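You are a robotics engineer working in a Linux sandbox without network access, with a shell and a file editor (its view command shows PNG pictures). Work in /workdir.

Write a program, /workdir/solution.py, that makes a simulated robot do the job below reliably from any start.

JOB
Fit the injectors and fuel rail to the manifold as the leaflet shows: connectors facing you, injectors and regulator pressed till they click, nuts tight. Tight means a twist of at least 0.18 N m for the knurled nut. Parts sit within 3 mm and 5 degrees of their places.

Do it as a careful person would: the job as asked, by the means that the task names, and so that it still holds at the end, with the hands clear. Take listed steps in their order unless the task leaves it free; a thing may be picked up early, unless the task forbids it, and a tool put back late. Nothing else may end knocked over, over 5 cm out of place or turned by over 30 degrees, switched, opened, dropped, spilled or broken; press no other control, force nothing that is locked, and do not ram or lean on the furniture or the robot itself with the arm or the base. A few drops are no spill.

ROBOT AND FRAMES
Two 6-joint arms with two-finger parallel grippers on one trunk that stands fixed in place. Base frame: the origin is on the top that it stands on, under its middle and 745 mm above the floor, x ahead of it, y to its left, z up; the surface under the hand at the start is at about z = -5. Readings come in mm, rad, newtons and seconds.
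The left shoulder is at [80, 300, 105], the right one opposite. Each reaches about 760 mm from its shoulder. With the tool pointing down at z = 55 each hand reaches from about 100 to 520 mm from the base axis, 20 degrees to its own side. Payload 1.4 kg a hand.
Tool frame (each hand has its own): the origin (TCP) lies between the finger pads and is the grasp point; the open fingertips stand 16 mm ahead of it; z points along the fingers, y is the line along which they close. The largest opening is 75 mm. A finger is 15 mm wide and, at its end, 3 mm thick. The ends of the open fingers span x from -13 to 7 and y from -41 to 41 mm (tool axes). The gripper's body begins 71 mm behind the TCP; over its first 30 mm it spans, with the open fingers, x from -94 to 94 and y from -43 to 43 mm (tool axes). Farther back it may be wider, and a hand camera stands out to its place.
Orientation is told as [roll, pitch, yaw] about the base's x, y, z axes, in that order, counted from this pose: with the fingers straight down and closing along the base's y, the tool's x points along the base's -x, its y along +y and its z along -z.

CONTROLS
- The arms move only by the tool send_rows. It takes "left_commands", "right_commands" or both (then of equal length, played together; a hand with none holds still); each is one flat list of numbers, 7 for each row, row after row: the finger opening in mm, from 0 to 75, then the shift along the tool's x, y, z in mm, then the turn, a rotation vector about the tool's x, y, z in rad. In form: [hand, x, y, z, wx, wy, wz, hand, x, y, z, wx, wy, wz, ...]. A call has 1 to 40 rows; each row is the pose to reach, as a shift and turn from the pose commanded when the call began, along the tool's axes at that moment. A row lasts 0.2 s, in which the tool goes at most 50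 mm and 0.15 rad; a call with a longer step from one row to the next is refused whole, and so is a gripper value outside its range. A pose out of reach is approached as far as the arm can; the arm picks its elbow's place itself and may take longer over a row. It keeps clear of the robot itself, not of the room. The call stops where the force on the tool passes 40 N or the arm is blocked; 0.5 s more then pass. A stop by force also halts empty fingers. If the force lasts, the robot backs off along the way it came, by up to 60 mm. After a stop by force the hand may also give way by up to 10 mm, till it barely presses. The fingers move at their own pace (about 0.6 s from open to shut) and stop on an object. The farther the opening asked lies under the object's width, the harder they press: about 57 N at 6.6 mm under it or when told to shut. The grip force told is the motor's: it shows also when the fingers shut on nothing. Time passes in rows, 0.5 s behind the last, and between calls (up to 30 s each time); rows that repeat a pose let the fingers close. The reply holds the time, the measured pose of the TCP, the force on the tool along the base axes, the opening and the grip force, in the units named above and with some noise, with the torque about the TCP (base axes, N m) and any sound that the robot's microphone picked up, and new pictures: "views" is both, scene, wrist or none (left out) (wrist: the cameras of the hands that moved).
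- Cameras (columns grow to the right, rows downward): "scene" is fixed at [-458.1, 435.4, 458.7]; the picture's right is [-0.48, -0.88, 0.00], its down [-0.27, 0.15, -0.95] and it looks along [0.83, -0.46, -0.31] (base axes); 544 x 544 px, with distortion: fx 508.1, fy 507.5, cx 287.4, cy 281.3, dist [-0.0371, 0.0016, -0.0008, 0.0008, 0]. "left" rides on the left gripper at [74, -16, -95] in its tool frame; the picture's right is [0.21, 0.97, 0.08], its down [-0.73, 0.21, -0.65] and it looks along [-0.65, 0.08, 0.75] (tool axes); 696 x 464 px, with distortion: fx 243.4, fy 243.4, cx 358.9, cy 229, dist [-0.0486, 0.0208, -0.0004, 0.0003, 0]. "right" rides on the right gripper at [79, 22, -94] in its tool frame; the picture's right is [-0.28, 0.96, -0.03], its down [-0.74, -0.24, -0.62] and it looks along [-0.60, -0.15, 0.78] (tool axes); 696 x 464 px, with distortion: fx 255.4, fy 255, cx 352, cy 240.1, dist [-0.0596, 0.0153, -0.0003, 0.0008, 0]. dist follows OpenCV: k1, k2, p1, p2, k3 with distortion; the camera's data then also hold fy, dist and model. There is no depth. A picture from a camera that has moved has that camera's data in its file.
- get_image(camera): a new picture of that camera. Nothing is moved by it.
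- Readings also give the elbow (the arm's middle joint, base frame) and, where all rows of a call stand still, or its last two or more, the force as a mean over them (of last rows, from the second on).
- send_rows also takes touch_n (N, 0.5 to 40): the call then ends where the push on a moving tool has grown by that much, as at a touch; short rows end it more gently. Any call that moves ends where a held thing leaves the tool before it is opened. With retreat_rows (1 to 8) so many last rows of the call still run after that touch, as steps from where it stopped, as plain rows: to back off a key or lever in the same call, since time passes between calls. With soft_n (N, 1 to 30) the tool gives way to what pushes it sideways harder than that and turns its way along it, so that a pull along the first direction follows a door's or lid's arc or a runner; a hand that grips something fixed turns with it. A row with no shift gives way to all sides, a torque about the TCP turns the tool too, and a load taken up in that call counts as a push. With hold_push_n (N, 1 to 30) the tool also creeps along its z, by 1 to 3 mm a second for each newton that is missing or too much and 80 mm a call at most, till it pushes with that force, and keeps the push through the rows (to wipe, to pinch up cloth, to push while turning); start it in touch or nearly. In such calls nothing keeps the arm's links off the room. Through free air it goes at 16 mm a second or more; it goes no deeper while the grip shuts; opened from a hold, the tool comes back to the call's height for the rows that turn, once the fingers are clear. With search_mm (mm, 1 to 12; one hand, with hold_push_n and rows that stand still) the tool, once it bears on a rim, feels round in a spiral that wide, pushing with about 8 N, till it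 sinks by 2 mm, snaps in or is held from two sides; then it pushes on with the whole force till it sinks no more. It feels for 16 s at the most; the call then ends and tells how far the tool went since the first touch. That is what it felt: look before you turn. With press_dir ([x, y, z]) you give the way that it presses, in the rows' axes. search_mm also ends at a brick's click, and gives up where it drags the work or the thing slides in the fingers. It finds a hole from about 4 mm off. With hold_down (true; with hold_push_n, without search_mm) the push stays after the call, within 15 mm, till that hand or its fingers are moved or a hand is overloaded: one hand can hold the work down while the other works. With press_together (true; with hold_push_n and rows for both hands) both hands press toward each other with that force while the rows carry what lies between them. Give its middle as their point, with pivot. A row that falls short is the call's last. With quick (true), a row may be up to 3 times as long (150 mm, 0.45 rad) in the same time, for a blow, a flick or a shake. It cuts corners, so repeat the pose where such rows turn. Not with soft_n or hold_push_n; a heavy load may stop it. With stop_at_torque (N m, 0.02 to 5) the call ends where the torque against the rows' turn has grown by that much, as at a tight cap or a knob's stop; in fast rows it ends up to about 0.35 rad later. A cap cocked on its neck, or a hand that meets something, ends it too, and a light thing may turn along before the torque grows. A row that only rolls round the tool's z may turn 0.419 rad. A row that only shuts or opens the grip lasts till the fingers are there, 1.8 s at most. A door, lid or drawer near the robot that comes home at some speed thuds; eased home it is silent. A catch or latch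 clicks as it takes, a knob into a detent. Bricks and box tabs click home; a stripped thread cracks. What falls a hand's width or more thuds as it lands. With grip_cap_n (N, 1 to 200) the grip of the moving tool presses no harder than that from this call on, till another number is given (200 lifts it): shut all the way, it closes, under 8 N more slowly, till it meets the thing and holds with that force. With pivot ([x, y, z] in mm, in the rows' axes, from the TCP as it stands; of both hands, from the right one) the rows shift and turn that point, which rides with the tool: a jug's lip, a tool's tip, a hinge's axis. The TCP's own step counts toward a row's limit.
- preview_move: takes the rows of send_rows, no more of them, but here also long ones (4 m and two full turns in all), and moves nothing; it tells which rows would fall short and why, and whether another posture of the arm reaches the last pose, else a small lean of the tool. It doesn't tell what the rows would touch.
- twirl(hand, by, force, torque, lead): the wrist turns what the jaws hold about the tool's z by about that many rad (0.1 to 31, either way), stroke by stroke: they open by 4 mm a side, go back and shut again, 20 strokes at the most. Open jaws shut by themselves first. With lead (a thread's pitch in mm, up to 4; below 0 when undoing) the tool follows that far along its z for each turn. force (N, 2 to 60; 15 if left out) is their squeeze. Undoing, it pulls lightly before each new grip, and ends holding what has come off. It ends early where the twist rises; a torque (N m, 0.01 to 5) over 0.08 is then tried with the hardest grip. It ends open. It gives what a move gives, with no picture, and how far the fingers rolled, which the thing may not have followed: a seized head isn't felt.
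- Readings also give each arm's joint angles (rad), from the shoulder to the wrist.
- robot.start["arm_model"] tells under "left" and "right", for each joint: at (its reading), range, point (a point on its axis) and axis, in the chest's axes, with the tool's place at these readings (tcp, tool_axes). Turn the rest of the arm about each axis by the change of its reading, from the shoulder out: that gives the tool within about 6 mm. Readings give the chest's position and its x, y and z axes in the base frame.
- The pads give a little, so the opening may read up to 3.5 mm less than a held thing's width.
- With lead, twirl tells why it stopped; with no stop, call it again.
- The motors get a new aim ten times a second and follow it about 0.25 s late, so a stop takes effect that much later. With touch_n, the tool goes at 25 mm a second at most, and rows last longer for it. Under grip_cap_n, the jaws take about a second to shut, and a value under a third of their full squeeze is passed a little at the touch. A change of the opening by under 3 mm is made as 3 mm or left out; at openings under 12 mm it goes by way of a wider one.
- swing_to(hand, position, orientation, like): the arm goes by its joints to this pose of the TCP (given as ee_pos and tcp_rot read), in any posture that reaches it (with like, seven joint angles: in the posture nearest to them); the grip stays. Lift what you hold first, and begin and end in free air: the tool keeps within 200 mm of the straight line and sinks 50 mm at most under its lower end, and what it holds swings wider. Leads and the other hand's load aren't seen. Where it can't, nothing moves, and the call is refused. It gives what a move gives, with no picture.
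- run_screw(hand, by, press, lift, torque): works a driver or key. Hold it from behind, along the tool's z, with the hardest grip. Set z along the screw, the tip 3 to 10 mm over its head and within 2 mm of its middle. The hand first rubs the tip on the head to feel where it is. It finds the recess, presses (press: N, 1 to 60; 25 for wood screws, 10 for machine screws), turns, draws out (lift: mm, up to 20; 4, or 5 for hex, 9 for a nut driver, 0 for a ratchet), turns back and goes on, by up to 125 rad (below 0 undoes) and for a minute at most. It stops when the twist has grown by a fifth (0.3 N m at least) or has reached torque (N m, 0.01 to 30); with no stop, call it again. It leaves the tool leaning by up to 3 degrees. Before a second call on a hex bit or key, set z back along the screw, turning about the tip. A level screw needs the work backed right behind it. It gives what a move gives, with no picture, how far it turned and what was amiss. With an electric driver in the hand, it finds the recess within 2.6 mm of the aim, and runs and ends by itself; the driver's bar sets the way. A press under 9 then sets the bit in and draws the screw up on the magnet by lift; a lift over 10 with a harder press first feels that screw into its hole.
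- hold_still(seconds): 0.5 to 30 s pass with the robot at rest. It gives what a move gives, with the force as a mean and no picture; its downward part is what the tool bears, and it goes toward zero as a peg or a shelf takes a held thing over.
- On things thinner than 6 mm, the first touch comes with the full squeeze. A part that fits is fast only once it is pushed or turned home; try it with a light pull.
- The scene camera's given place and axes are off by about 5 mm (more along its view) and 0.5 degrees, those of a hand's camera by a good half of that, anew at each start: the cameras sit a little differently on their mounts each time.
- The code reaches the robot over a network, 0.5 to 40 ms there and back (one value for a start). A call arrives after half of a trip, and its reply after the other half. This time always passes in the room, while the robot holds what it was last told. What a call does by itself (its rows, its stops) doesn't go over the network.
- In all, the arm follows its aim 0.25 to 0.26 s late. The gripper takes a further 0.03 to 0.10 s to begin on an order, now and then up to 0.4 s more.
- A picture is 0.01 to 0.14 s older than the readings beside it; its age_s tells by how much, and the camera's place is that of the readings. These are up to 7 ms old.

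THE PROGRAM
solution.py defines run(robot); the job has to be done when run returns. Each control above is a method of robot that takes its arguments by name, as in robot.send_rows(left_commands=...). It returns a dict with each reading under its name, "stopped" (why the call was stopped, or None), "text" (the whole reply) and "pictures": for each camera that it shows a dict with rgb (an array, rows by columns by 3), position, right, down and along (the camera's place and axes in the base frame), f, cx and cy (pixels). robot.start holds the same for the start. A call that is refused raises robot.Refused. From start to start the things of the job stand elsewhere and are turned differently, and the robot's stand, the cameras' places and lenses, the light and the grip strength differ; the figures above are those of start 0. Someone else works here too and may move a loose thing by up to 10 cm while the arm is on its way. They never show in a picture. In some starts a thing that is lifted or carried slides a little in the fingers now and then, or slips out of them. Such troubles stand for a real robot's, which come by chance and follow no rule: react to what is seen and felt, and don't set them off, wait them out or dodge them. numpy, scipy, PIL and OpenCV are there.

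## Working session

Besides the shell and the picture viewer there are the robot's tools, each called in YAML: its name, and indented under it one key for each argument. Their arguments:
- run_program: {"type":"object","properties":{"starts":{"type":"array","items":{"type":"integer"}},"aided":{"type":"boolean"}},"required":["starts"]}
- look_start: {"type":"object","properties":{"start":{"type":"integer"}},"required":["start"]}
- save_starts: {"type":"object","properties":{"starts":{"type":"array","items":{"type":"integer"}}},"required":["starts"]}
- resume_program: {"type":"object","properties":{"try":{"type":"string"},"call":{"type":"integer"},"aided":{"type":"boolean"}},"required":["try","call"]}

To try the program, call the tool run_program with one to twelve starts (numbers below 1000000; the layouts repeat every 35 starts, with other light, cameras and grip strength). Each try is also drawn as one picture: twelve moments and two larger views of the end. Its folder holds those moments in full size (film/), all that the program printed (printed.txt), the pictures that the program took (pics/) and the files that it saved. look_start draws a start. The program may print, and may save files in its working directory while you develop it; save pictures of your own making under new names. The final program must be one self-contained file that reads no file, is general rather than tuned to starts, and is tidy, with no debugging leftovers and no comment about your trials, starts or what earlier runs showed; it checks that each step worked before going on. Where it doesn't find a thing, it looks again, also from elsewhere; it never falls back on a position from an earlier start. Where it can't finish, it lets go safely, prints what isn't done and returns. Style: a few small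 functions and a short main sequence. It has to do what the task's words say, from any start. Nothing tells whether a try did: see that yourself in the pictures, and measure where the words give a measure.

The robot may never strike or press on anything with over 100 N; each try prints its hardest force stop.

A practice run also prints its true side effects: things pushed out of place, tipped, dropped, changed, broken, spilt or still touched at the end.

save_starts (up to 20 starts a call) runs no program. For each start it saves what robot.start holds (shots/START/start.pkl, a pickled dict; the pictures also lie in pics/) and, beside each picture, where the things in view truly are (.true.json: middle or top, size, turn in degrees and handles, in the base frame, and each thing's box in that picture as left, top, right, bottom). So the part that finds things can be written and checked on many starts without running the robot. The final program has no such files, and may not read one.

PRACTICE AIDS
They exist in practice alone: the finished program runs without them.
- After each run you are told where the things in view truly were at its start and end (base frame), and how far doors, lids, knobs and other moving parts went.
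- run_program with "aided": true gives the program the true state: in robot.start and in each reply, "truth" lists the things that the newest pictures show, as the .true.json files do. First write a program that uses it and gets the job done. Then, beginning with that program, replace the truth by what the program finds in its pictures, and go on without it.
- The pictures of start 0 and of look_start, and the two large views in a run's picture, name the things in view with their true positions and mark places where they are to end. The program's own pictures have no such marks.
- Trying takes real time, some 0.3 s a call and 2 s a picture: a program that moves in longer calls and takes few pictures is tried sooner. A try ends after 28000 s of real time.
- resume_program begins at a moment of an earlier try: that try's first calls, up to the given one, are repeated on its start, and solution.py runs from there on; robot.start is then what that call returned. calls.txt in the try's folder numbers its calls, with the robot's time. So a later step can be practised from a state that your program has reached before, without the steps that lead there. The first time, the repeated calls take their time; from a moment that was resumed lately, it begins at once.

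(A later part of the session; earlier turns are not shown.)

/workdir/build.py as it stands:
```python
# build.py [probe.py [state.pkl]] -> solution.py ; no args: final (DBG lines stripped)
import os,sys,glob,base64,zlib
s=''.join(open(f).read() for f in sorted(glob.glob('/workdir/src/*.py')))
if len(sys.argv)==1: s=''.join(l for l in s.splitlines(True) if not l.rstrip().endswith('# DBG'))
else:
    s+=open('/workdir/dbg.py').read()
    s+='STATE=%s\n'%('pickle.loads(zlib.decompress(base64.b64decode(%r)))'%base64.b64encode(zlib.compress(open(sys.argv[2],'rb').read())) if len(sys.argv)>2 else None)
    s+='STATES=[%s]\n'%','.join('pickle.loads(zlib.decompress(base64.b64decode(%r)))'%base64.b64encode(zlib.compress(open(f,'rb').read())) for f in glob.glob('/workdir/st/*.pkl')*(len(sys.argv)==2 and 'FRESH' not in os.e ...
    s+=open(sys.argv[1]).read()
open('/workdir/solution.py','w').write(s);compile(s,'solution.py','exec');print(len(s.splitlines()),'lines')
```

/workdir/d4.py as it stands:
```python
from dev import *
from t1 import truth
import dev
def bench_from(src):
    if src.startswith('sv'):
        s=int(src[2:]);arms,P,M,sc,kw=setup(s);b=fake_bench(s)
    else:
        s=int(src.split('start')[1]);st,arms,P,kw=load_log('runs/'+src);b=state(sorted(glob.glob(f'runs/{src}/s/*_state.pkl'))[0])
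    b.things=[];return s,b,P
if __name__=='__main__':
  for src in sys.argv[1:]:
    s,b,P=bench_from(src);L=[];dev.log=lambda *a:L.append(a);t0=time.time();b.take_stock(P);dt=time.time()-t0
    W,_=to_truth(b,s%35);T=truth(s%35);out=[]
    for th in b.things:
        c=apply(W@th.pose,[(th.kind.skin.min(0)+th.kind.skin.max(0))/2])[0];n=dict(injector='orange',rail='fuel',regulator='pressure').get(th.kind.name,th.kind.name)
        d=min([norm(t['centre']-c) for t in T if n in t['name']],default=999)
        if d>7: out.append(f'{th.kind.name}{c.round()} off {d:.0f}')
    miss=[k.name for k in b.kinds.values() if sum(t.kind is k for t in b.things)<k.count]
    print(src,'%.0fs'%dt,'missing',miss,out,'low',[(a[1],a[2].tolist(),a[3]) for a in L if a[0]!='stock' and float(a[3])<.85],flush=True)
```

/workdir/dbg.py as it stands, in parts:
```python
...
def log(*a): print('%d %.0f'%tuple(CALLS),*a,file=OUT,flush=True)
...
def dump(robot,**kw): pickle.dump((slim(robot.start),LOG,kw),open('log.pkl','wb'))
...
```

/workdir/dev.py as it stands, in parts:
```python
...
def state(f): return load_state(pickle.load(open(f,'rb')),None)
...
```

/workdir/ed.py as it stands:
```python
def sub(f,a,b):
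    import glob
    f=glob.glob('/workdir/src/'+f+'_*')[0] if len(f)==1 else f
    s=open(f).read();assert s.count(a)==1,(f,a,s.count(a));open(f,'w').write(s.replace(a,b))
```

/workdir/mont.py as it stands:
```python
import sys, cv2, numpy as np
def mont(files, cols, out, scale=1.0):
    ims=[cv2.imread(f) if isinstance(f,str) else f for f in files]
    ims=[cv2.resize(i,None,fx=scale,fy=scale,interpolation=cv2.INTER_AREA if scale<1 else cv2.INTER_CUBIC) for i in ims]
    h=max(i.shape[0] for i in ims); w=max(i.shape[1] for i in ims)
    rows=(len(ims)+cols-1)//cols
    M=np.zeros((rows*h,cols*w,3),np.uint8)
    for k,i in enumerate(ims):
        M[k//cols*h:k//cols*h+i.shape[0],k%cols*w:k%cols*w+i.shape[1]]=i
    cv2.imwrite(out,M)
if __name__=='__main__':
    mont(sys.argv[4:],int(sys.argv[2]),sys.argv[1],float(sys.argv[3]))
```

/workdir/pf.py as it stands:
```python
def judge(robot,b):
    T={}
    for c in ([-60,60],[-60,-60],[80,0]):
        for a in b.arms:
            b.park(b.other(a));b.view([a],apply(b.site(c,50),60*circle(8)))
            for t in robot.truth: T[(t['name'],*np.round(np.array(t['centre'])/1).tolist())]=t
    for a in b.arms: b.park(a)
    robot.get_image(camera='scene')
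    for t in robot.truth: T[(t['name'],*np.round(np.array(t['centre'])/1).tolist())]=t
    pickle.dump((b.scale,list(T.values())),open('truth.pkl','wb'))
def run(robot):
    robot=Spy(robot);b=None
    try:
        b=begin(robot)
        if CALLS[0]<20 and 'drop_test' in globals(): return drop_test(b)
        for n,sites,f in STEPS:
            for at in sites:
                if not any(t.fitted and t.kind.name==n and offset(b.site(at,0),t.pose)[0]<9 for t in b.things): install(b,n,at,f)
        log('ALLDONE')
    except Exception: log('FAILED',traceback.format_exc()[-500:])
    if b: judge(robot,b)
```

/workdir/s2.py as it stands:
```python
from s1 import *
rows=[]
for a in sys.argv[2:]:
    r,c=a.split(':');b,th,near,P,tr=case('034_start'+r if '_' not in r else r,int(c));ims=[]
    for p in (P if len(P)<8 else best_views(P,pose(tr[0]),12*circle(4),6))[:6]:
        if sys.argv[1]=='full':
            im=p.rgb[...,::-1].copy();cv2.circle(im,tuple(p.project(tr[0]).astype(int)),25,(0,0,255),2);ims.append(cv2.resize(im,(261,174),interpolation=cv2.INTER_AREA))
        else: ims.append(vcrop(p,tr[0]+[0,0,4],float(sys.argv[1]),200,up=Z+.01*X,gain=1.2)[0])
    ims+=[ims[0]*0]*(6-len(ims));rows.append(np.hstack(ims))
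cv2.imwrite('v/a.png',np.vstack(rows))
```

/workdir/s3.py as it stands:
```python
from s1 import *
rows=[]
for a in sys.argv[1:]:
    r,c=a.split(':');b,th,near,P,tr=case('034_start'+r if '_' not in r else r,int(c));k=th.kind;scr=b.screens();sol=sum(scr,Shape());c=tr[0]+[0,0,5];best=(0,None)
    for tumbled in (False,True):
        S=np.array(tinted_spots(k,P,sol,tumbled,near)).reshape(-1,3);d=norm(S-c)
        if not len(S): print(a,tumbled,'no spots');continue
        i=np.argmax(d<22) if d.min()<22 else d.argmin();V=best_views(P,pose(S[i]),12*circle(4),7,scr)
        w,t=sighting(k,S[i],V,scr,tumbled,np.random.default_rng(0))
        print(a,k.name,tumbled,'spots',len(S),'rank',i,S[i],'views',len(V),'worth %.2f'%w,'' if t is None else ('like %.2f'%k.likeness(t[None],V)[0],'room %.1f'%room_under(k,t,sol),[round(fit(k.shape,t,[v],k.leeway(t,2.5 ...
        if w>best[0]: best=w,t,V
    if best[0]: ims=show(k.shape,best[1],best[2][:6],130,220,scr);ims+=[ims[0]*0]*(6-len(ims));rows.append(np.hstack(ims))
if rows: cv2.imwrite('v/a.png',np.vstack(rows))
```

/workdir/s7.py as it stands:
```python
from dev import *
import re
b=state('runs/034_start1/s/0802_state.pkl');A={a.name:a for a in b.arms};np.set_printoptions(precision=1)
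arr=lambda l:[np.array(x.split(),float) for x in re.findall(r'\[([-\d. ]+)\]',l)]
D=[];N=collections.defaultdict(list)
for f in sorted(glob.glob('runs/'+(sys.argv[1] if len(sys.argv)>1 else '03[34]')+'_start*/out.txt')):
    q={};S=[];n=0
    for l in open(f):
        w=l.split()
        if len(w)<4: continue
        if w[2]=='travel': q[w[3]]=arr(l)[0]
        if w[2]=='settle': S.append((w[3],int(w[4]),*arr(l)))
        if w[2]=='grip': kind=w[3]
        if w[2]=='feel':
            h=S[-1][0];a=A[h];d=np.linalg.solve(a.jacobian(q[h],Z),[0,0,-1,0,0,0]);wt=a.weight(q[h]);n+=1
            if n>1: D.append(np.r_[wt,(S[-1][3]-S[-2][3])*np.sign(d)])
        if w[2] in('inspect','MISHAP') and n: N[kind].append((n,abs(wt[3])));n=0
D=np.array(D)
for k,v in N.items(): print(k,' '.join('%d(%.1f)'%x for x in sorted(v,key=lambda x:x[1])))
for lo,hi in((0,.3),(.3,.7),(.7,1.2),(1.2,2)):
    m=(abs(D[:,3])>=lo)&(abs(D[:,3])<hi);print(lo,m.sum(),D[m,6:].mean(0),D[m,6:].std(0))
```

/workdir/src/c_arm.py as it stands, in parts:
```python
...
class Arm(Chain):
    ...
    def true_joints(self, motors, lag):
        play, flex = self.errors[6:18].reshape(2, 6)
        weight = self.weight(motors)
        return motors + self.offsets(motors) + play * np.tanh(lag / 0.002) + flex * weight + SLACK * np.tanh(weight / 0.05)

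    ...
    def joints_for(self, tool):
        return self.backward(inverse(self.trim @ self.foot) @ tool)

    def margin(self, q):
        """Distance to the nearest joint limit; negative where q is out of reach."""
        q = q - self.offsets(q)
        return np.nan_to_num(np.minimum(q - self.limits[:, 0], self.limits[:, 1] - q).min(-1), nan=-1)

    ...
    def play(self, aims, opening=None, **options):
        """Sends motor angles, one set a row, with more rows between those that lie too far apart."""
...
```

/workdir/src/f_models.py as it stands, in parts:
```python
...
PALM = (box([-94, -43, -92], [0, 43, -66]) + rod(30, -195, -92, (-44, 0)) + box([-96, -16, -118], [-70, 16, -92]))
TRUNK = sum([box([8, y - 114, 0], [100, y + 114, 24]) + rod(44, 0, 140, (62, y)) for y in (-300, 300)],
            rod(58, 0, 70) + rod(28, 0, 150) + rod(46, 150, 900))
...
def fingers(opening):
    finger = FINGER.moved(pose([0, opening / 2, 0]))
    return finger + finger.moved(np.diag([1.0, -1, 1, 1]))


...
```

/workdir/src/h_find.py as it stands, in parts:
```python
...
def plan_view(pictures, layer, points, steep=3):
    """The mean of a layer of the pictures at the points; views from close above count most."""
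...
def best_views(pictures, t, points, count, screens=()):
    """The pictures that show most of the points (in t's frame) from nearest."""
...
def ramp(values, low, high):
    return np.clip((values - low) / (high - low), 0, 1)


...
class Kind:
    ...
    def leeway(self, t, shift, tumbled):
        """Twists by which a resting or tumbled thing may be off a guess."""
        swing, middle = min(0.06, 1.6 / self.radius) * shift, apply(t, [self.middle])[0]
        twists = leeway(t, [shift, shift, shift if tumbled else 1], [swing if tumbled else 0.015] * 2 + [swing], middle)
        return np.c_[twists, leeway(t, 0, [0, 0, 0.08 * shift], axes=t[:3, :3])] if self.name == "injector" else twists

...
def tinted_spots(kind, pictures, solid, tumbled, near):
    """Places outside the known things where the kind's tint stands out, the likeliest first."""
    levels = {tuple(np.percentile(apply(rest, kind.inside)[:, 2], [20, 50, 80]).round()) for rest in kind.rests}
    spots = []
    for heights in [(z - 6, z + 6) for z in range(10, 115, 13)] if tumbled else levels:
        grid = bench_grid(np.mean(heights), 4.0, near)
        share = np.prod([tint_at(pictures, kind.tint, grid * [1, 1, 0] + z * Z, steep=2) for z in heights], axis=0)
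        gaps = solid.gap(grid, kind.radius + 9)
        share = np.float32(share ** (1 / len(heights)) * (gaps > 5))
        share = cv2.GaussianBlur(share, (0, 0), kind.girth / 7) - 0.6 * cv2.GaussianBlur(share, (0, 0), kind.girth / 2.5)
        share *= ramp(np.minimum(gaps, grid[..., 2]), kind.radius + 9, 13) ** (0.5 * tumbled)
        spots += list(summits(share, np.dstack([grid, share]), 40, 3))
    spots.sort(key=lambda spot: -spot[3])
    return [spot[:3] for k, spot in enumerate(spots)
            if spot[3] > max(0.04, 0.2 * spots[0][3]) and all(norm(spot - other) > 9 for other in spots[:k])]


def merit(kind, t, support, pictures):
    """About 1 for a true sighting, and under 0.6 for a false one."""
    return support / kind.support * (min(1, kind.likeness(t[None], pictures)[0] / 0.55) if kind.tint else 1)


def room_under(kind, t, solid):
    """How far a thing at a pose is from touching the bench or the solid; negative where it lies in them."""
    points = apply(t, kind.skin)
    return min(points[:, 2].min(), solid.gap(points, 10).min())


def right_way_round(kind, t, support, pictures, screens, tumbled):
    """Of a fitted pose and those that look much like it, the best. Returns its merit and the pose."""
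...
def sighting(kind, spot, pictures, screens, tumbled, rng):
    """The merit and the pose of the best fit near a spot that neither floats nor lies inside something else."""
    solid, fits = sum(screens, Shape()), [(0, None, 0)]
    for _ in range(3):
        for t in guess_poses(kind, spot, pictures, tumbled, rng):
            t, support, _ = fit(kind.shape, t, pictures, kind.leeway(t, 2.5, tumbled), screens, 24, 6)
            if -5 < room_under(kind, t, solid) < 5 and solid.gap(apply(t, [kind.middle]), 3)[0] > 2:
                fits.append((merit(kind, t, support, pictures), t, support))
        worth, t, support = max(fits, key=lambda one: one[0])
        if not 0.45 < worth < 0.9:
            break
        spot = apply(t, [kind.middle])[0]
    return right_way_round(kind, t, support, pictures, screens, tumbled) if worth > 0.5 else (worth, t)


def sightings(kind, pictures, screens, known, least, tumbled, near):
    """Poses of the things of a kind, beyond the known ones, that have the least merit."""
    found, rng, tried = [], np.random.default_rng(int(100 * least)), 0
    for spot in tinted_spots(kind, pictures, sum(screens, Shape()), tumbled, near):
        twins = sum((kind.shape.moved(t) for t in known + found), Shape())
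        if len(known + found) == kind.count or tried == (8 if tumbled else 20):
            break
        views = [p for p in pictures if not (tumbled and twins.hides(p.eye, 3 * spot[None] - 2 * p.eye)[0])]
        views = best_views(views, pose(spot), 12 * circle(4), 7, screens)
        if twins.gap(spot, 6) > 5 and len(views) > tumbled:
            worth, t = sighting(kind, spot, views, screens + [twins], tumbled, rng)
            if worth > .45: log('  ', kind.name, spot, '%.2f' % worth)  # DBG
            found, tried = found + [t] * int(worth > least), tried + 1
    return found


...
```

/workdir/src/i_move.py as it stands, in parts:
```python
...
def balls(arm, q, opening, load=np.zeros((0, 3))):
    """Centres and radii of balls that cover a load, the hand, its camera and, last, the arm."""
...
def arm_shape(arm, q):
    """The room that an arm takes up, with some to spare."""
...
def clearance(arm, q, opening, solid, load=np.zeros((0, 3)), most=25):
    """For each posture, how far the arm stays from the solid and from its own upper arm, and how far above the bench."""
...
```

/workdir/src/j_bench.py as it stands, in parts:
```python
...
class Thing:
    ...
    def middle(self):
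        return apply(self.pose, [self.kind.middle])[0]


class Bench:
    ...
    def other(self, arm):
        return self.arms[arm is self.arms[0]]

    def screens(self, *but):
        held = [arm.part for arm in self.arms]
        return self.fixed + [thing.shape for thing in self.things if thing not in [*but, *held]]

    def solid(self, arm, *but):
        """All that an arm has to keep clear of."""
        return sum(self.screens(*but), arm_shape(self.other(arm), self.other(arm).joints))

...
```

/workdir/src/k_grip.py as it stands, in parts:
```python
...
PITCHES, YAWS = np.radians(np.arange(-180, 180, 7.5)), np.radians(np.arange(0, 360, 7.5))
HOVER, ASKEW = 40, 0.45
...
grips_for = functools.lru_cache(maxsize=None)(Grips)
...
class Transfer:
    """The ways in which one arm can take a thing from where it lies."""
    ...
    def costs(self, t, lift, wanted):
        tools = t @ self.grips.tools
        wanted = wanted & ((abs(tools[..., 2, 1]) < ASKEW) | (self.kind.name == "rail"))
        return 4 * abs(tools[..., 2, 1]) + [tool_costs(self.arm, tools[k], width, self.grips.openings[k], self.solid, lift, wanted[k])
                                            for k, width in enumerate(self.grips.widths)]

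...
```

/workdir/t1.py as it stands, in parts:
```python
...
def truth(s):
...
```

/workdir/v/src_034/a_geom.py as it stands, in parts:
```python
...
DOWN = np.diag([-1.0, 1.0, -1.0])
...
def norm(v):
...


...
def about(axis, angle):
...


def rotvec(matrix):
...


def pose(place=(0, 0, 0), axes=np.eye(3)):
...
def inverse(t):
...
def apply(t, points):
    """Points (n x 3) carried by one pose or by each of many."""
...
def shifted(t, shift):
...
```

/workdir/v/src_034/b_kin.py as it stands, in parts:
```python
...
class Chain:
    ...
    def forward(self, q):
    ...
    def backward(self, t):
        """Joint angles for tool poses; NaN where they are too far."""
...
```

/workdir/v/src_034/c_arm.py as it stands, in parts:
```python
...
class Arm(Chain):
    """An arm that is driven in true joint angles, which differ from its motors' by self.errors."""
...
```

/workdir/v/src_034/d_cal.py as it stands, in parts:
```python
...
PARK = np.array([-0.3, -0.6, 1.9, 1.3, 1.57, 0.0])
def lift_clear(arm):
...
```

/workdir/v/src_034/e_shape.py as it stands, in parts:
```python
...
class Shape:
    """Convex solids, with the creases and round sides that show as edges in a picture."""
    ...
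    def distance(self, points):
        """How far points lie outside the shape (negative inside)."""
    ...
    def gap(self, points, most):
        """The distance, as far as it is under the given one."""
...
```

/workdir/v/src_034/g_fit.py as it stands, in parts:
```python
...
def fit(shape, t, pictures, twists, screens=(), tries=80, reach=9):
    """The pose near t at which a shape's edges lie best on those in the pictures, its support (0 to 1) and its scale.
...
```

View /workdir/v/a.png

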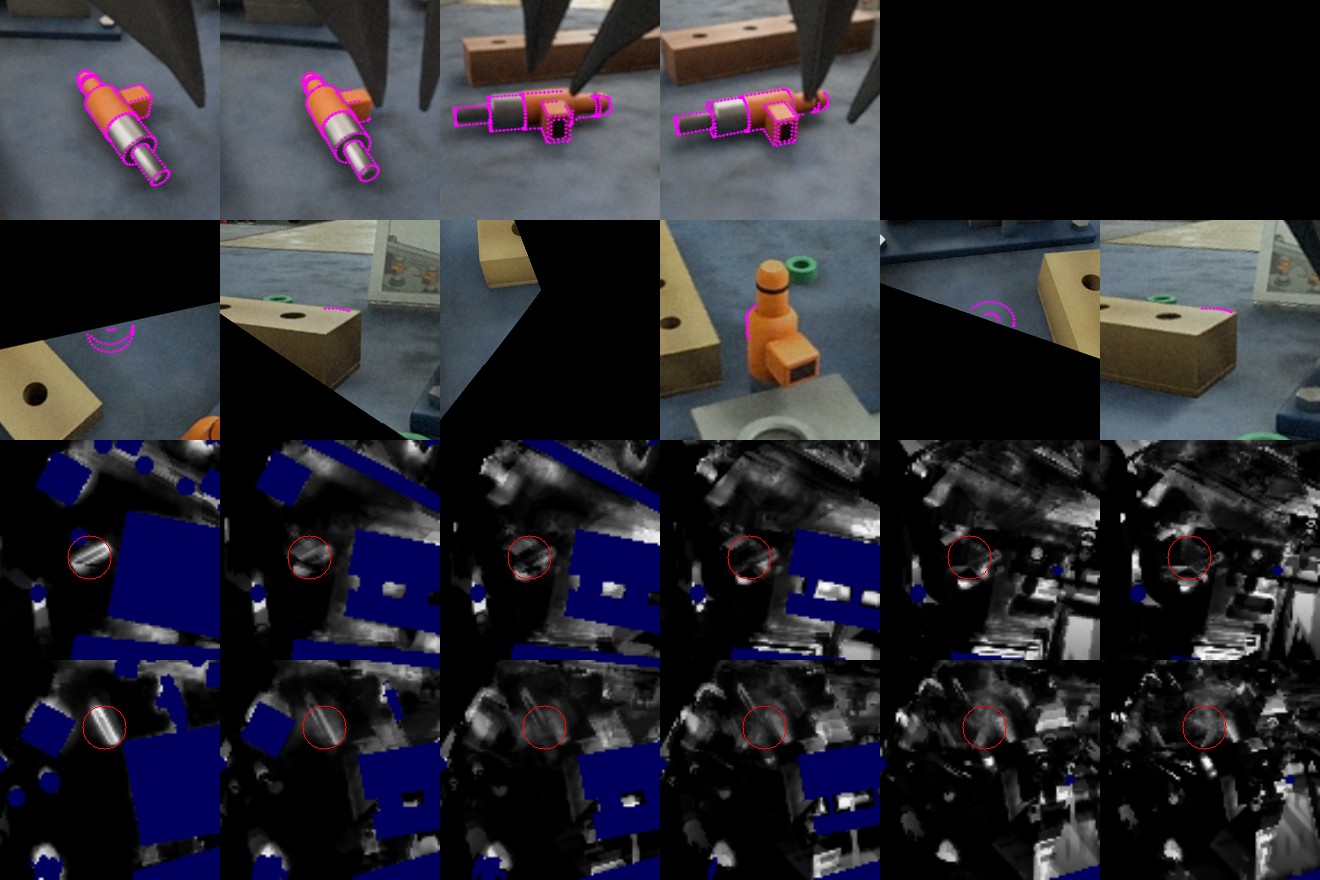

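```bash
cd /workdir && cat > e.py <<'EOF'
from ed import sub
sub('h','''    spots = []
    for heights in''','''    spots, size = [], kind.radius / 2 if tumbled else kind.girth
    for heights in''')
sub('h','''        share = cv2.GaussianBlur(share, (0, 0), kind.girth / 7) - 0.6 * cv2.GaussianBlur(share, (0, 0), kind.girth / 2.5)
        share *= ramp(np.minimum(gaps, grid[..., 2]), kind.radius + 9, 13) ** (0.5 * tumbled)
''','''        share = cv2.GaussianBlur(share, (0, 0), size / 7) - 0.6 * cv2.GaussianBlur(share, (0, 0), size / 2.5)
        if tumbled and heights[0] > 10:
            share *= 0.6 * np.sqrt(ramp(np.minimum(gaps, grid[..., 2]), kind.radius + 9, 13))
''')
sub('h','''            if -5 < room_under(kind, t, solid) < 5 and solid.gap(apply(t, [kind.middle]), 3)[0] > 2:
''','''            if -5 < room_under(kind, t, solid) < 5 and len(best_views(pictures, t, [kind.middle], 2, screens)) == 2:
''')
sub('h','''"""The merit and the pose of the best fit near a spot that neither floats nor lies inside something else."""''','''"""The merit and the pose of the best fit near a spot that neither floats nor lies in or behind something else."""''')
sub('h','''        if not 0.45 < worth < 0.9:
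            break
        spot = apply(t, [kind.middle])[0]
    return right_way_round(kind, t, support, pictures, screens, tumbled) if worth > 0.5 else (worth, t)
''','''        if not 0.3 < worth < 0.9:
            break
        spot = apply(t, [kind.middle])[0]
    if worth > 0.45:
        worth, t = right_way_round(kind, t, support, pictures, screens, tumbled)
        singly = [fit(kind.shape, t, [picture], leeway(t, 1.2, 0), screens, 16, 5)[1] for picture in pictures]
        log('     joint', kind.name, apply(t, [kind.middle])[0].round(), '%.2f %.2f' % (worth, merit(kind, t, np.median(singly), pictures)))  # DBG
        worth = max(worth, 0.8 * merit(kind, t, np.median(singly), pictures))
    return worth, t
''')
sub('h','''tried == (8 if tumbled else 20)''','''tried == (12 if tumbled else 20)''')
sub('h','''len(views) > tumbled:''','''len(views) > 1:''')
sub('h','''            if worth > .45: log('  ', kind.name, spot, '%.2f' % worth)  # DBG
''','')
sub('d4.py',"""[(a[1],a[2].tolist(),a[3]) for a in L if a[0]!='stock' and float(a[3])<.85]""","""[f'{a[1]}{a[2]} {a[3]}' for a in L if a[0]!='stock' and float(a[3][:4])<.85]""")
EOF
PYTHONPATH=. python3 e.py; (python3 d4.py 033_start{0,1,2,5,6,7,8} 034_start{1,2} sv{0,2} > /tmp/o0 2>&1 & python3 d4.py 034_start{10,12,13} sv{3,4,7,8,9,10,11} > /tmp/o1 2>&1; wait); cat /tmp/o0 /tmp/o1 | sed -E "s/\. / /g; s/ +/ /g; s/'//g" | cut -c1-330
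```

```text
Still running in the background as job /tmp/bash_jobs.1000/4fe2c56dfa26 (pid 2643).
```

```bash
cd /workdir && (python3 s1.py 0 > /tmp/o0 2>&1 & python3 s1.py 1 > /tmp/o1 2>&1; wait); sort /tmp/o0 /tmp/o1 | sed -E 's/array//g; s/\.0?\b//g; s/[(),]//g; s/\. / /g; s/ +/ /g' | cut -c5-200 | grep -vE "rail"
```

```text
start1 629 injector 6 [142 307 11.] true [144 318 5.] 90 10 found ['injector' [141 307 12.] 90 -170] 22s
start1 782 injector 6 [243 184 94.] true [255 226 6.] 91 52 found ['injector' [264 221 12.] 91 -131] 19s
start1 91s missing [] ['nut[ 180 -106 4.] off 307'] low []
start10 274 seal 6 [ 420 -106 50.] true [ 420 -106 47.] 0 87 found ['seal' [ 420 -106 51.] 3 -119] 10s
start12 233 seal 2 [ 71 100 45.] true [ 71 101 -4.] 0 -18 found ['seal' [ 71 100 7.] 0 135] 0s
start12 95 seal 6 [259 211 5.] true [250 263 -4.] 0 55 found ['se033_start8 287s missing [] ['injector[198 188 10.] off 203' 'injector[202 341 10.] off 285'] low ['regulator[ 594 -353 23.] 077 093
start2 110s missing [] ['regulator stand[ 338 -491 8.] off 999'] low []
start5 117 nut 6 [391 429 109.] true [460 412 1.] 180 139 found ['nut' [459 411 6.] 178 166] 2s
start5 307 spacer 6 [ 365 -118 115.] true [ 379 -153 2.] 90 29 found ['spacer' [ 378 -154 1sv10 204s missing 034_start5 49sv11 95s missing [] [] low ['regulator stand[ 368 -274 10.] 081 116']
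start5 649 nut 6 [558 485 89.] true [563 455 1.] 180 41 found ['nut' [562 455 7.] 179 -60] 128s
start6 499 nut 5 [121 41 109.] true [175 99 6.] 0 42 found ['nut' [173 98 12.] 1 -101] 2s
start6 645 spacer 6 [ 419 -300 111.] true [ 419 -302 32.] 0 38 found ['spacer' [ 417 -302 32.] 0 -118] 1s
start6 716 nut 6 [201 -21 71.] true [211 -24 6.] 0 -36 found ['nut' [209 -23 10.] 1 89] 1s
start8 238 nut 6 [304 73 10.] true [223 81 8.] 0 -166 found ['nut' [222 80 10.] 0 -66] 2s
start8 278 nut 6 [229 84 115.] true [323 20 8.] 180 -65 found ['nut' [321 20 6.] 180 -51] 1s
start8 478 spacer 6 [ 421 -246 116.] true [ 347 -254 9.] 90 118 found ['spacer' [ 345 -253 10.] 90 118] 12s
start8 645 nut 6 [409 52 177.] true [409 -33 52.] 180 -13 found ['nut' [406 -34 50.] 179 107] 55s
start8 666 nut 6 [398 225 9.] true [409 -33 52.] 180 -13 found [] 50s
52] 53s
53s
52s missing [] [] low []
```

```bash
cd /workdir && kill -- -$(cat /tmp/bash_jobs.1000/4fe2c56dfa26/pid) 2>/dev/null; (timeout 560 python3 d4.py 033_start{1,2,0,5,6} > /tmp/p0 2>&1 & timeout 560 python3 d4.py 034_start{1,2,10,12,13} > /tmp/p1 2>&1; wait); cat /tmp/p0 /tmp/p1 | sed -E "s/\. / /g; s/ +/ /g; s/'//g" | cut -c1-330; python3 -c "
from t1 import truth
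for s in 1,8: print([(t['name'][:12],t['centre']) for t in truth(s) if 'nut' in t['name'] or 'orange' in t['name']])"
```

```text
033_start1 45s missing [] [nut[ 180 -106 4.] off 307] low []
033_start2 148s missing [] [regulator stand[ 338 -491 8.] off 999] low []
033_start0 54s missing [] [] low []
033_start5 44s missing [] [injector[213 253 2.] off 140] low []
033_start6 62s missing [] [] low [seal[562 113 5.] 0.66 0.89, seal[561 113 5.] 0.80 0.99]
034_start1 45s missing [] [nut[ 180 -106 4.] off 307] low []
034_start2 99s missing [] [regulator stand[ 338 -491 8.] off 999] low []
034_start10 112s missing [] [] low []
034_start12 45s missing [] [nut[130 -58 -1.] off 499] low []
034_start13 38s missing [] [] low []
[('orange injec', [144.0, 318.0, 5.0]), ('orange injec', [107.0, 166.0, 5.0]), ('orange injec', [223.0, 158.0, 5.0]), ('orange injec', [311.0, -59.0, 9.0]), ('knurled nut', [462.0, -227.0, 3.0])]
[('orange injec', [311.0, -140.0, 10.0]), ('orange injec', [388.0, 130.0, 55.0]), ('knurled nut', [307.0, 73.0, 8.0]), ('knurled nut', [447.0, -350.0, 8.0])]
```

```bash
cd /workdir && FRESH=1 python3 build.py pf.py
```

```text
1947 lines
```

run_program:
  starts: [3,9,11,14,15,16,17,18,19,20,21,22]
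  aided: true

```text
start 3: the simulator could not run this start; take another

start 9: the program ran to its end; ended at 2840 s after 1750 calls; force stops 0; side effects: none; picture: runs/035_start9/film.png
truly, at the start (base frame, mm): injector seal middle [219.0, 307.0, 1.0], turned 58.0 degrees; injector seal middle [123.0, -236.0, 1.0], turned -125.0 degrees; injector seal middle [497.0, 107.0, 1.0], turned -27.0 degrees; injector seal middle [249.0, 244.0, 1.0], turned -169.0 degrees; fuel rail middle [153.0, -58.0, 18.0], turned -79.0 degrees; rail spacer middle [356.0, -343.0, 27.0], turned 47.0 degrees; rail spacer middle [442.0, -304.0, 27.0], turned -8.0 degrees; orange injector middle [440.0, 346.0, 5.0], turned 124.0 degrees; orange injector middle [370.0, 127.0, 5.0], turned 161.0 degrees; orange injector middle [564.0, 166.0, 5.0], turned -167.0 degrees; orange injector middle [314.0, 162.0, 5.0], turned -78.0 degrees; knurled nut middle [282.0, -478.0, 3.0], turned 176.0 degrees; pressure regulator middle [288.0, -373.0, 14.0], turned 71.0 degrees; injector stand middle [457.0, 213.0, 9.0], turned -99.0 degrees; regulator stand middle [219.0, -316.0, 6.0], turned -111.0 degrees; leaflet middle [627.0, -130.0, 129.0], turned -96.0 degrees
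truly, at the end (base frame, mm): injector seal middle [374.0, -192.0, 40.0], turned -156.0 degrees; injector seal middle [395.0, -52.0, 40.0], turned 36.0 degrees; injector seal middle [405.0, 18.0, 40.0], turned -40.0 degrees; injector seal middle [384.0, -122.0, 40.0], turned -25.0 degrees; fuel rail middle [401.0, -92.0, 117.0], turned -98.0 degrees; rail spacer middle [402.0, -160.0, 70.0], turned 23.0 degrees; rail spacer middle [424.0, -20.0, 70.0], turned -94.0 degrees; orange injector middle [367.0, -191.0, 67.0], turned -98.0 degrees; orange injector middle [398.0, 19.0, 67.0], turned -98.0 degrees; orange injector middle [378.0, -121.0, 67.0], turned -99.0 degrees; orange injector middle [388.0, -51.0, 67.0], turned -99.0 degrees; knurled nut middle [424.0, -20.0, 112.0], turned 23.0 degrees; knurled nut middle [403.0, -160.0, 112.0], turned -146.0 degrees; pressure regulator middle [367.0, -228.0, 155.0], turned -128.0 degrees; injector stand middle [457.0, 213.0, 9.0], turned -99.0 degrees

start 11: the simulator could not run this start; take another

start 14: the program ran to its end; ended at 967 s after 546 calls; force stops 0; side effects: none; picture: runs/035_start14/film.png
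truly, at the start (base frame, mm): injector seal middle [534.0, 82.0, 3.0], turned -78.0 degrees; injector seal middle [284.0, -310.0, 3.0], turned -37.0 degrees; injector seal middle [210.0, 27.0, 3.0], turned -80.0 degrees; injector seal middle [331.0, -352.0, 3.0], turned -177.0 degrees; fuel rail middle [285.0, -112.0, 21.0], turned -103.0 degrees; rail spacer middle [125.0, -251.0, 30.0], turned -22.0 degrees; rail spacer middle [447.0, -484.0, 30.0], turned 24.0 degrees; orange injector middle [482.0, 90.0, 7.0], turned -79.0 degrees; orange injector middle [484.0, 54.0, 12.0], turned 89.0 degrees; orange injector middle [627.0, 129.0, 7.0], turned -165.0 degrees; orange injector middle [220.0, 114.0, 7.0], turned -62.0 degrees; knurled nut middle [309.0, 274.0, 5.0], turned 102.0 degrees; knurled nut middle [388.0, 380.0, 5.0], turned -40.0 degrees; pressure regulator middle [132.0, -145.0, 17.0], turned -105.0 degrees; injector stand middle [482.0, 230.0, 12.0], turned -59.0 degrees; regulator stand middle [206.0, -361.0, 27.0], turned -114.0 degrees
truly, at the end (base frame, mm): injector seal middle [398.0, 9.0, 44.0], turned -107.0 degrees; injector seal middle [370.0, -135.0, 44.0], turned 89.0 degrees; injector seal middle [384.0, -63.0, 44.0], turned -163.0 degrees; injector seal middle [356.0, -207.0, 44.0], turned 155.0 degrees; fuel rail middle [285.0, -112.0, 21.0], turned -103.0 degrees; rail spacer middle [125.0, -251.0, 30.0], turned -22.0 degrees; rail spacer middle [415.0, -32.0, 74.0], turned 85.0 degrees; orange injector middle [482.0, 89.0, 7.0], turned -74.0 degrees; orange injector middle [484.0, 53.0, 12.0], turned 88.0 degrees; orange injector middle [627.0, 129.0, 7.0], turned -165.0 degrees; orange injector middle [220.0, 114.0, 7.0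], turned -62.0 degrees; knurled nut middle [309.0, 274.0, 5.0], turned 102.0 degrees; knurled nut middle [388.0, 380.0, 5.0], turned -40.0 degrees; pressure regulator middle [132.0, -145.0, 17.0], turned -105.0 degrees; regulator stand middle [206.0, -361.0, 27.0], turned -114.0 degrees; injector stand middle [482.0, 230.0, 12.0], turned -59.0 degrees

start 15: the simulator could not run this start; take another

start 16: the simulator could not run this start; take another

start 17: the simulator could not run this start; take another

start 18: the program ran to its end; ended at 3089 s after 1862 calls; force stops 0; side effects: none; picture: runs/035_start18/film.png
truly, at the start (base frame, mm): injector seal middle [252.0, 425.0, 2.0], turned -52.0 degrees; injector seal middle [547.0, 254.0, 2.0], turned -121.0 degrees; injector seal middle [495.0, 196.0, 2.0], turned -121.0 degrees; injector seal middle [188.0, 176.0, 2.0], turned -112.0 degrees; fuel rail middle [255.0, 35.0, 20.0], turned -90.0 degrees; rail spacer middle [206.0, -295.0, 30.0], turned -120.0 degrees; rail spacer middle [132.0, 37.0, 30.0], turned 66.0 degrees; orange injector middle [253.0, 411.0, 6.0], turned 63.0 degrees; orange injector middle [327.0, 292.0, 6.0], turned -40.0 degrees; orange injector middle [290.0, 220.0, 6.0], turned -104.0 degrees; orange injector middle [447.0, 473.0, 6.0], turned -103.0 degrees; knurled nut middle [313.0, -30.0, 4.0], turned -55.0 degrees; knurled nut middle [327.0, -396.0, 4.0], turned -93.0 degrees; pressure regulator middle [181.0, -192.0, 16.0], turned -56.0 degrees; injector stand middle [468.0, 306.0, 11.0], turned -131.0 degrees; regulator stand middle [291.0, -194.0, 7.0], turned -147.0 degrees
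truly, at the end (base frame, mm): injector seal middle [371.0, -87.0, 44.0], turned 82.0 degrees; injector seal middle [378.0, -12.0, 44.0], turned -142.0 degrees; injector seal middle [392.0, 139.0, 44.0], turned -142.0 degrees; injector seal middle [385.0, 63.0, 44.0], turned 159.0 degrees; fuel rail middle [394.0, 21.0, 126.0], turned -95.0 degrees; rail spacer middle [400.0, -52.0, 76.0], turned 112.0 degrees; rail spacer middle [415.0, 99.0, 76.0], turned 137.0 degrees; orange injector middle [371.0, -11.0, 73.0], turned -96.0 degrees; orange injector middle [378.0, 64.0, 73.0], turned -95.0 degrees; orange injector middle [385.0, 139.0, 73.0], turned -95.0 degrees; orange injector middle [364.0, -87.0, 73.0], turned -95.0 degrees; knurled nut middle [414.0, 99.0, 121.0], turned -96.0 degrees; knurled nut middle [400.0, -52.0, 121.0], turned 128.0 degrees; pressure regulator middle [365.0, -125.0, 167.0], turned -133.0 degrees; regulator stand middle [291.0, -194.0, 7.0], turned -147.0 degrees; injector stand middle [468.0, 306.0, 11.0], turned -131.0 degrees

start 19: the simulator could not run this start; take another

start 20: the simulator could not run this start; take another

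start 21: the simulator could not run this start; take another

start 22: the simulator could not run this start; take another
```

```bash
cd /workdir; uptime; for d in runs/035_start*; do echo "$d $(ls $d | tr '\n' ' ') | $(stat -c %y $d/out.txt | cut -c12-19) | $(grep '== state' $d/out.txt | tail -1) | $(tail -1 $d/out.txt | cut -c1-70)"; done; for d in runs/034_start* runs/033_start*; do echo "$d $(grep '== state' $d/out.txt | tail -1)"; done; free -m; nproc
```

```text
 15:23:26 up  8:17,  0 users,  load average: 0.11, 0.11, 0.59
runs/035_start11 out.txt pics printed.txt s solution.py  | 14:20:35 |  | 72 93      joint regulator stand [ 355. -278.    9.] 0.91 1.13
runs/035_start14 calls.txt film film.png log.pkl out.txt pics printed.txt s solution.py truth.pkl  | 14:37:05 | 513 902 == state mishap cpu 275 real 1868 | 544 964   travel right 1 [-0.32 -0.59  1.9   1.31  1.54  0.  ]
runs/035_start15 out.txt pics printed.txt s solution.py  | 14:05:15 |  | 
runs/035_start16 out.txt pics printed.txt s solution.py  | 14:09:06 |  | 72 94 manifold 0.4928644185134484 1.0742789322789752
runs/035_start17 out.txt pics printed.txt s solution.py  | 14:05:14 |  | 
runs/035_start18 calls.txt film film.png log.pkl out.txt pics printed.txt s solution.py truth.pkl  | 15:17:50 | 1829 3028 == state done regulator cpu 449 real 4351 | 1860 3085   travel right 2 [-0.32 -0.59  1.89  1.31  1.54 -0.02]
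runs/035_start19 out.txt pics printed.txt s solution.py  | 14:09:02 |  | 72 92      joint regulator stand [ 249. -399.   12.] 1.03 1.11
runs/035_start20 out.txt pics printed.txt s solution.py  | 14:20:34 |  | 72 93      joint regulator stand [ 248. -491.   10.] 0.95 1.09
runs/035_start21 out.txt pics printed.txt s solution.py  | 14:20:19 |  | 72 94      joint injector stand [434. 346.  13.] 1.19 1.27
runs/035_start22 out.txt pics printed.txt s solution.py  | 14:22:59 |  | 72 93      joint injector [234. 223.  10.] 1.29 1.21
runs/035_start3 out.txt pics printed.txt s solution.py  | 14:20:21 |  | 72 92 manifold 0.4892896032024945 0.9637424312826817
runs/035_start9 calls.txt film film.png log.pkl out.txt pics printed.txt s solution.py truth.pkl  | 15:11:22 | 1717 2777 == state done regulator cpu 386 real 3962 | 1748 2836   travel right 2 [-0.35 -0.62  1.91  1.29  1.52 -0.02]
runs/034_start1 904 1490 == state mishap cpu 305 real 1682
runs/034_start10 873 1400 == state done rail cpu 308 real 1668
runs/034_start12 1916 2963 == state done regulator cpu 411 real 3839
runs/034_start13 1591 2552 == state done regulator cpu 368 real 3466
runs/034_start2 848 1313 == state seen nut cpu 274 real 1598
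runs/034_start5 626 1235 == state mishap cpu 377 real 1420
runs/034_start6 786 1478 == state mishap cpu 259 real 1459
runs/034_start8 648 1282 == state mishap cpu 282 real 1265
runs/033_start0 1791 2644 == state done regulator cpu 367 real 2899
runs/033_start1 331 694 == state mishap cpu 212 real 886
runs/033_start13 
runs/033_start2 595 952 == state mishap cpu 278 real 1266
runs/033_start5 1640 2478 == state done regulator cpu 269 real 2692
runs/033_start6 1313 2055 == state done regulator cpu 267 real 2445
runs/033_start7 1384 2147 == state done regulator cpu 321 real 2489
runs/033_start8 1540 2220 == state done regulator cpu 316 real 2419
               total        used        free      shared  buff/cache   available
Mem:            3984         326        3707          13         149        3658
Swap:              0           0           0
2
```

```bash
cd /workdir && cat > e.py <<'EOF'
from ed import sub
sub('c','''    @functools.cached_property
    def lab(self):''','''    @property
    @functools.lru_cache(maxsize=8)
    def lab(self):''')
sub('c','''cv2.erode(mask, np.ones((5, 5))).astype(np.float32)''','''cv2.erode(mask, np.ones((5, 5)))''')
sub('h','''@functools.lru_cache(maxsize=150)
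def tint_layer(picture, tint):
    """The logarithm of how well each pixel has the tint."""''','''@functools.lru_cache(maxsize=100)
def tint_layer(picture, tint):
    """How well each pixel has the tint, on a logarithmic scale."""''')
sub('h','''    return np.log(0.08 + 0.92 * share) - np.log(0.08)''','''    return np.uint8(100 * np.log1p(11.5 * share) + 0.5)''')
sub('h','''np.maximum(np.exp(plan_view(pictures, lambda picture: tint_layer(picture, tint), points, steep)) - 1, 0) * 0.08 / 0.92''','''np.expm1(plan_view(pictures, lambda picture: tint_layer(picture, tint), points, steep) / 100) / 11.5''')
EOF
PYTHONPATH=. python3 e.py; python3 mem.py | grep peak | tail -9 | head -3 &
cat > z1.py <<'EOF'
from dev import *
from t1 import truth
pts=collections.defaultdict(list)
for s in range(25):
    try: T=truth(s)
    except Exception: continue
    for t in T:
        for n,k in dict(seal='seal',spacer='spacer',injector='orange',nut='nut',regulator='pressure',rail='fuel').items():
            if k in t['name']: pts[n].append(t['centre'][:2]+[s])
for n,v in pts.items():
    v=np.array(v);d=np.minimum(norm(v[:,:2]-[60,300]),norm(v[:,:2]-[60,-300]));o=np.argsort(d);print(n,len(v),'near',[(int(d[k]),int(v[k,2])) for k in o[:6]],'far',[(int(d[k]),int(v[k,2])) for k in o[-3:]],v[:,:2].min(0),v[:,:2].max(0))
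EOF
python3 z1.py; wait
```

```text
seal 96 near [(89, 9), (99, 19), (102, 22), (113, 3), (126, 0), (140, 1)] far [(537, 6), (548, 10), (563, 17)] [  71. -516.] [618. 438.]
rail 25 near [(134, 2), (142, 17), (179, 4), (190, 19), (215, 8), (228, 6)] far [(364, 3), (364, 24), (379, 11)] [ 132. -264.] [326.  82.]
spacer 49 near [(81, 14), (133, 3), (146, 18), (156, 22), (157, 13), (179, 7)] far [(534, 1), (564, 16), (577, 0)] [ 125. -526.] [637.  37.]
injector 95 near [(85, 1), (114, 10), (122, 7), (124, 24), (142, 1), (162, 20)] far [(558, 3), (582, 21), (592, 14)] [ 107. -207.] [642. 473.]
nut 42 near [(149, 3), (150, 15), (163, 2), (180, 11), (182, 11), (193, 10)] far [(492, 16), (529, 5), (579, 12)] [  92. -548.] [604. 508.]
regulator 22 near [(162, 18), (170, 14), (239, 9), (243, 22), (244, 2), (246, 1)] far [(505, 4), (523, 10), (543, 8)] [ 124. -506.] [601.  58.]
kinds peak 254 now 235 cpu 33
stock peak 279 now 280 cpu 101
seal peak 279 now 279 cpu 106
```

```bash
cd /workdir && cat > z2.py <<'EOF'
from dev import *
b=state(sorted(glob.glob('runs/035_start14/s/*_state.pkl'))[0]);b.things=[];b.fixed=[TRUNK]
for a in b.arms: a.aim=a.motors=PARK.copy()
for n,yaw in eval(sys.argv[1]):
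    k=b.kinds[n];print(n,yaw)
    for x in eval(sys.argv[2]):
        row=''
        for y in range(0,-560,-30):
            t=pose([x,y,0],about(Z,yaw))@shifted(k.rests[0],apply(k.rests[0],[k.middle])[0]*[-1,-1,0]);th=Thing(k,t)
            if TRUNK.distance(apply(t,k.skin)).min()<0: row+='#';continue
            c=[Transfer(b,a,th,t,True).taking.min() for a in b.arms];row+=('.rlb')[2*np.isfinite(c[0])+np.isfinite(c[1])]
        print('%4d'%x,row,flush=True)
EOF
(timeout 560 python3 z2.py '[("spacer",0),("nut",0),("seal",0)]' '[75,100,120,140,160,600,640]' > /tmp/q0 2>&1 & timeout 560 python3 z2.py '[("injector",0),("injector",1.57),("regulator",0)]' '[100,125,145,640]' > /tmp/q1 2>&1; wait); paste /tmp/q0 /tmp/q1
```

```text
spacer 0	injector 0
  75 bbbbbb#########rrrr	 100 bbbbbb##########rrr
 100 bbbbbb#########rrrr	 125 bbbbbbbbbr#rrrrrrrr
 120 bbbbbbbrr...rrrrrrr	 145 bbbbbbbbbrrrrrrrrrr
 140 bbbbbbbbrrrrrrrrrrr	 640 lbrrrrrrrrrrrrrrrrr
 160 bbbbbbbbbrrrrrrrrrr	injector 1.57
 600 bbbbbbrrrrrrrrrrrrr	 100 ##bbbb#########rrrr
 640 bbbbrrrrrrrrrrrrrrr	 125 bbbbbbb########rrrr
nut 0	 145 bbbbbbb########rrrr
  75 bbbbbb#########rrrr	 640 bbbbbrrrrrrrrrrrrrr
 100 bbbbbb#########rrrr	regulator 0
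 120 bbbbbbrrr....rrrrrr	 100 bbbbbb#########rrrr
 140 bbbbbbbrrrrrrrrrrrr	 125 bbbbbb......rrrrrrr
 160 bbbbbbbbrrrrrrrrrrr	 145 bbbbbbbrr..rrrrrrrr
 600 bbbrrrrrrrrrrrrrrrr	 640 rrrrrrrrrrrrrr.....
 640 brrrrrrrrrrrrrrrrrr	
seal 0	
  75 bbbbbb#########rrrr	
 100 bbbbbb#########rrrr	
 120 bbbbbbbrr...rrrrrrr	
 140 bbbbbbbrrrrrrrrrrrr	
 160 bbbbbbbbrrrrrrrrrrr	
 600 bbbrrrrrrrrrrrrrrrr	
 640 brrrrrrrrrrrrrrrrrr	
```

```bash
cd /workdir && cat > z3.py <<'EOF'
from dev import *
b=state(sys.argv[1]);th=min(b.things,key=lambda t:norm(t.middle[:2]-eval(sys.argv[2])));G=grips_for(th.kind,b.scale);print(th.kind.name,th.middle)
for a in b.arms:
    o=b.other(a);R=[];names=['man','leaf','walls','trunk']+[t.kind.name for t in b.things if t is not th]+['other'];S=b.screens(th)+[arm_shape(o,o.true_joints(PARK,0))]
    for h in range(len(G.widths)):
        T=th.pose@G.tools[h];ok=np.isfinite(G.costs[h])&(abs(T[...,2,1])<ASKEW)&(apply(T,np.vstack((fingers(round(G.openings[h]))+PALM).solids))[...,2].min(-1)>-.5)
        I=np.argwhere(ok);q=a.joints_for(shifted(T[ok],np.outer([0,.2,.55,1],HOVER*Z)[:,None]));m=a.margin(q);k=m[0]>0
        if not k.any(): continue
        I,q,m=I[k],np.nan_to_num(q[:,k]),m[:,k]
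        own=np.min([clearance(a,l,G.openings[h],Shape(),most=60)[0] for l in q],0);C=[balls(a,l,G.openings[h]) for l in q]
        g=np.array([np.min([(s.gap(c,70)-r).min(1) for c,r in C],0) for s in S])
        for i in range(len(I)): R.append((min(g[:,i].min(),own[i],300*(m[:,i].min()-.025)),h,np.degrees([PITCHES[I[i,0]],YAWS[I[i,1]]]),m[[0,3],i],'own %.0f'%own[i],[(names[j],round(g[j,i].item())) for j in np.argsort(g[:,i])[:2]],q[0,i]))
    print(a.name,len(R))
    for r in sorted(R,key=lambda r:-r[0])[:5]: print('  %.1f'%r[0],*r[1:])
EOF
python3 z3.py runs/035_start14/s/0371_state.pkl 125,-251; python3 s2.py 260 035_start14:371
```

```text
spacer [ 120.84 -249.59   31.41]
left 774
  -12.6 1 [-82.5 277.5] [0.08 0.08] own 60 [('other', -13), ('rail', -8)] [ 1.15  1.03  1.2   0.38  0.12 -1.02]
  -12.8 1 [-90. 285.] [0.15 0.15] own 60 [('other', -13), ('rail', -12)] [ 1.14  1.06  1.6  -1.2   0.19  0.13]
  -12.8 1 [-75.  277.5] [0.21 0.2 ] own 60 [('other', -13), ('rail', -7)] [ 1.16  1.05  1.03  0.74  0.25 -1.23]
  -13.3 1 [-82.5 285. ] [0.18 0.18] own 60 [('other', -13), ('rail', -3)] [ 1.15  0.91  1.56 -0.4   0.23 -0.48]
  -13.7 1 [-75. 285.] [0.28 0.28] own 60 [('other', -14), ('regulator', 1)] [ 1.17  0.88  1.42  0.11  0.32 -0.81]
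right 1868
  -2.2 1 [15. 75.] [0.44 0.25] own -2 [('rail', 5), ('trunk', 6)] [ 0.36 -0.2   2.52  1.1   1.49  0.25]
  -3.6 1 [15.  67.5] [0.44 0.25] own -4 [('rail', 5), ('man', 10)] [ 0.3  -0.22  2.54  1.1   1.48  0.32]
  -4.7 2 [30.  82.5] [0.27 0.09] own -5 [('rail', -2), ('man', 10)] [0.39 0.07 2.35 1.27 1.48 0.14]
  -5.3 2 [37.5 90. ] [0.22 0.05] own -3 [('rail', -5), ('regulator', 7)] [0.47 0.22 2.28 1.31 1.5  0.08]
  -5.4 1 [15.  82.5] [0.44 0.25] own -5 [('trunk', -2), ('rail', 5)] [ 0.43 -0.19  2.51  1.1   1.51  0.19]
```

View /workdir/v/a.png

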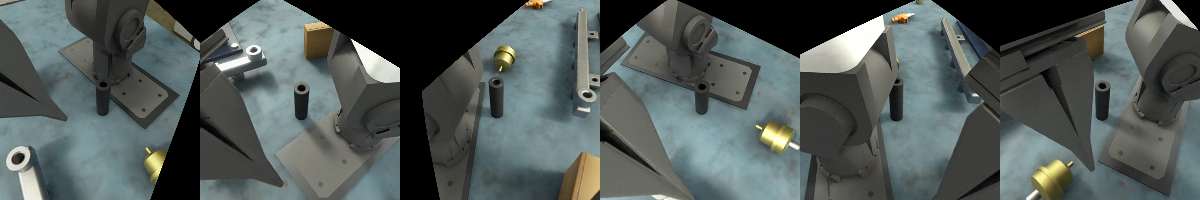

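```bash
cd /workdir && cat > p15.py <<'EOF'
def run(robot):
    arms=[Arm(robot,n) for n in('left','right')];R=np.random.default_rng(1);out=[]
    for a in arms: lift_clear(a);a.play([a.aim],28)
    for mode,count in(('own',260),('other',120),('pole',60)):
        n=0
        while n<count:
            a=arms[n%2];o=arms[1-n%2];s=np.sign(a.base[1]);c=dict(own=a.base,other=o.base,pole=0*Z)[mode]*[1,1,0]
            ang=R.uniform(-1.2,1.2) if mode=='own' else s*R.uniform(0,1.2) if mode=='other' else s*R.uniform(-1.2,1.2);d=np.array([np.cos(ang),np.sin(ang),0])
            ax=about(Z,R.uniform(-np.pi,np.pi))@about(Y,R.uniform(-1.4,1.5))@DOWN
            T=pose(c+R.uniform(18,110)*Z+np.outer(np.linspace(230,50,31)+(40 if mode=='pole' else 0),d),ax);q=a.backward(T)
            ok=np.cumprod(a.margin(q)>.01)>0;q=q[ok]
            if len(q)<8: continue
            g,h=clearance(a,q,28,TRUNK+arm_shape(o,o.joints),most=40)
            if g[0]<15 or g[-1]>-5 or h.min()<0: continue
            q=np.vstack([np.linspace(a.aim,q[0],10)[1:-1],q]);st=inverse(a.forward(a.aim))@a.forward(q)
            rows=np.c_[np.full(len(q),28),st[:,:3,3],rotvec(st[:,:3,:3])]
            try: t=robot.preview_move(**{a.name+'_commands':rows.ravel().tolist()})['text']
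            except robot.Refused as e: t='REFUSED '+str(e)
            out.append((mode,a.name,q,t));n+=1
    pickle.dump((out,[a.told_mount for a in arms]),open('prev.pkl','wb'))
EOF
FRESH=1 python3 build.py p15.py
```

```text
1947 lines
```

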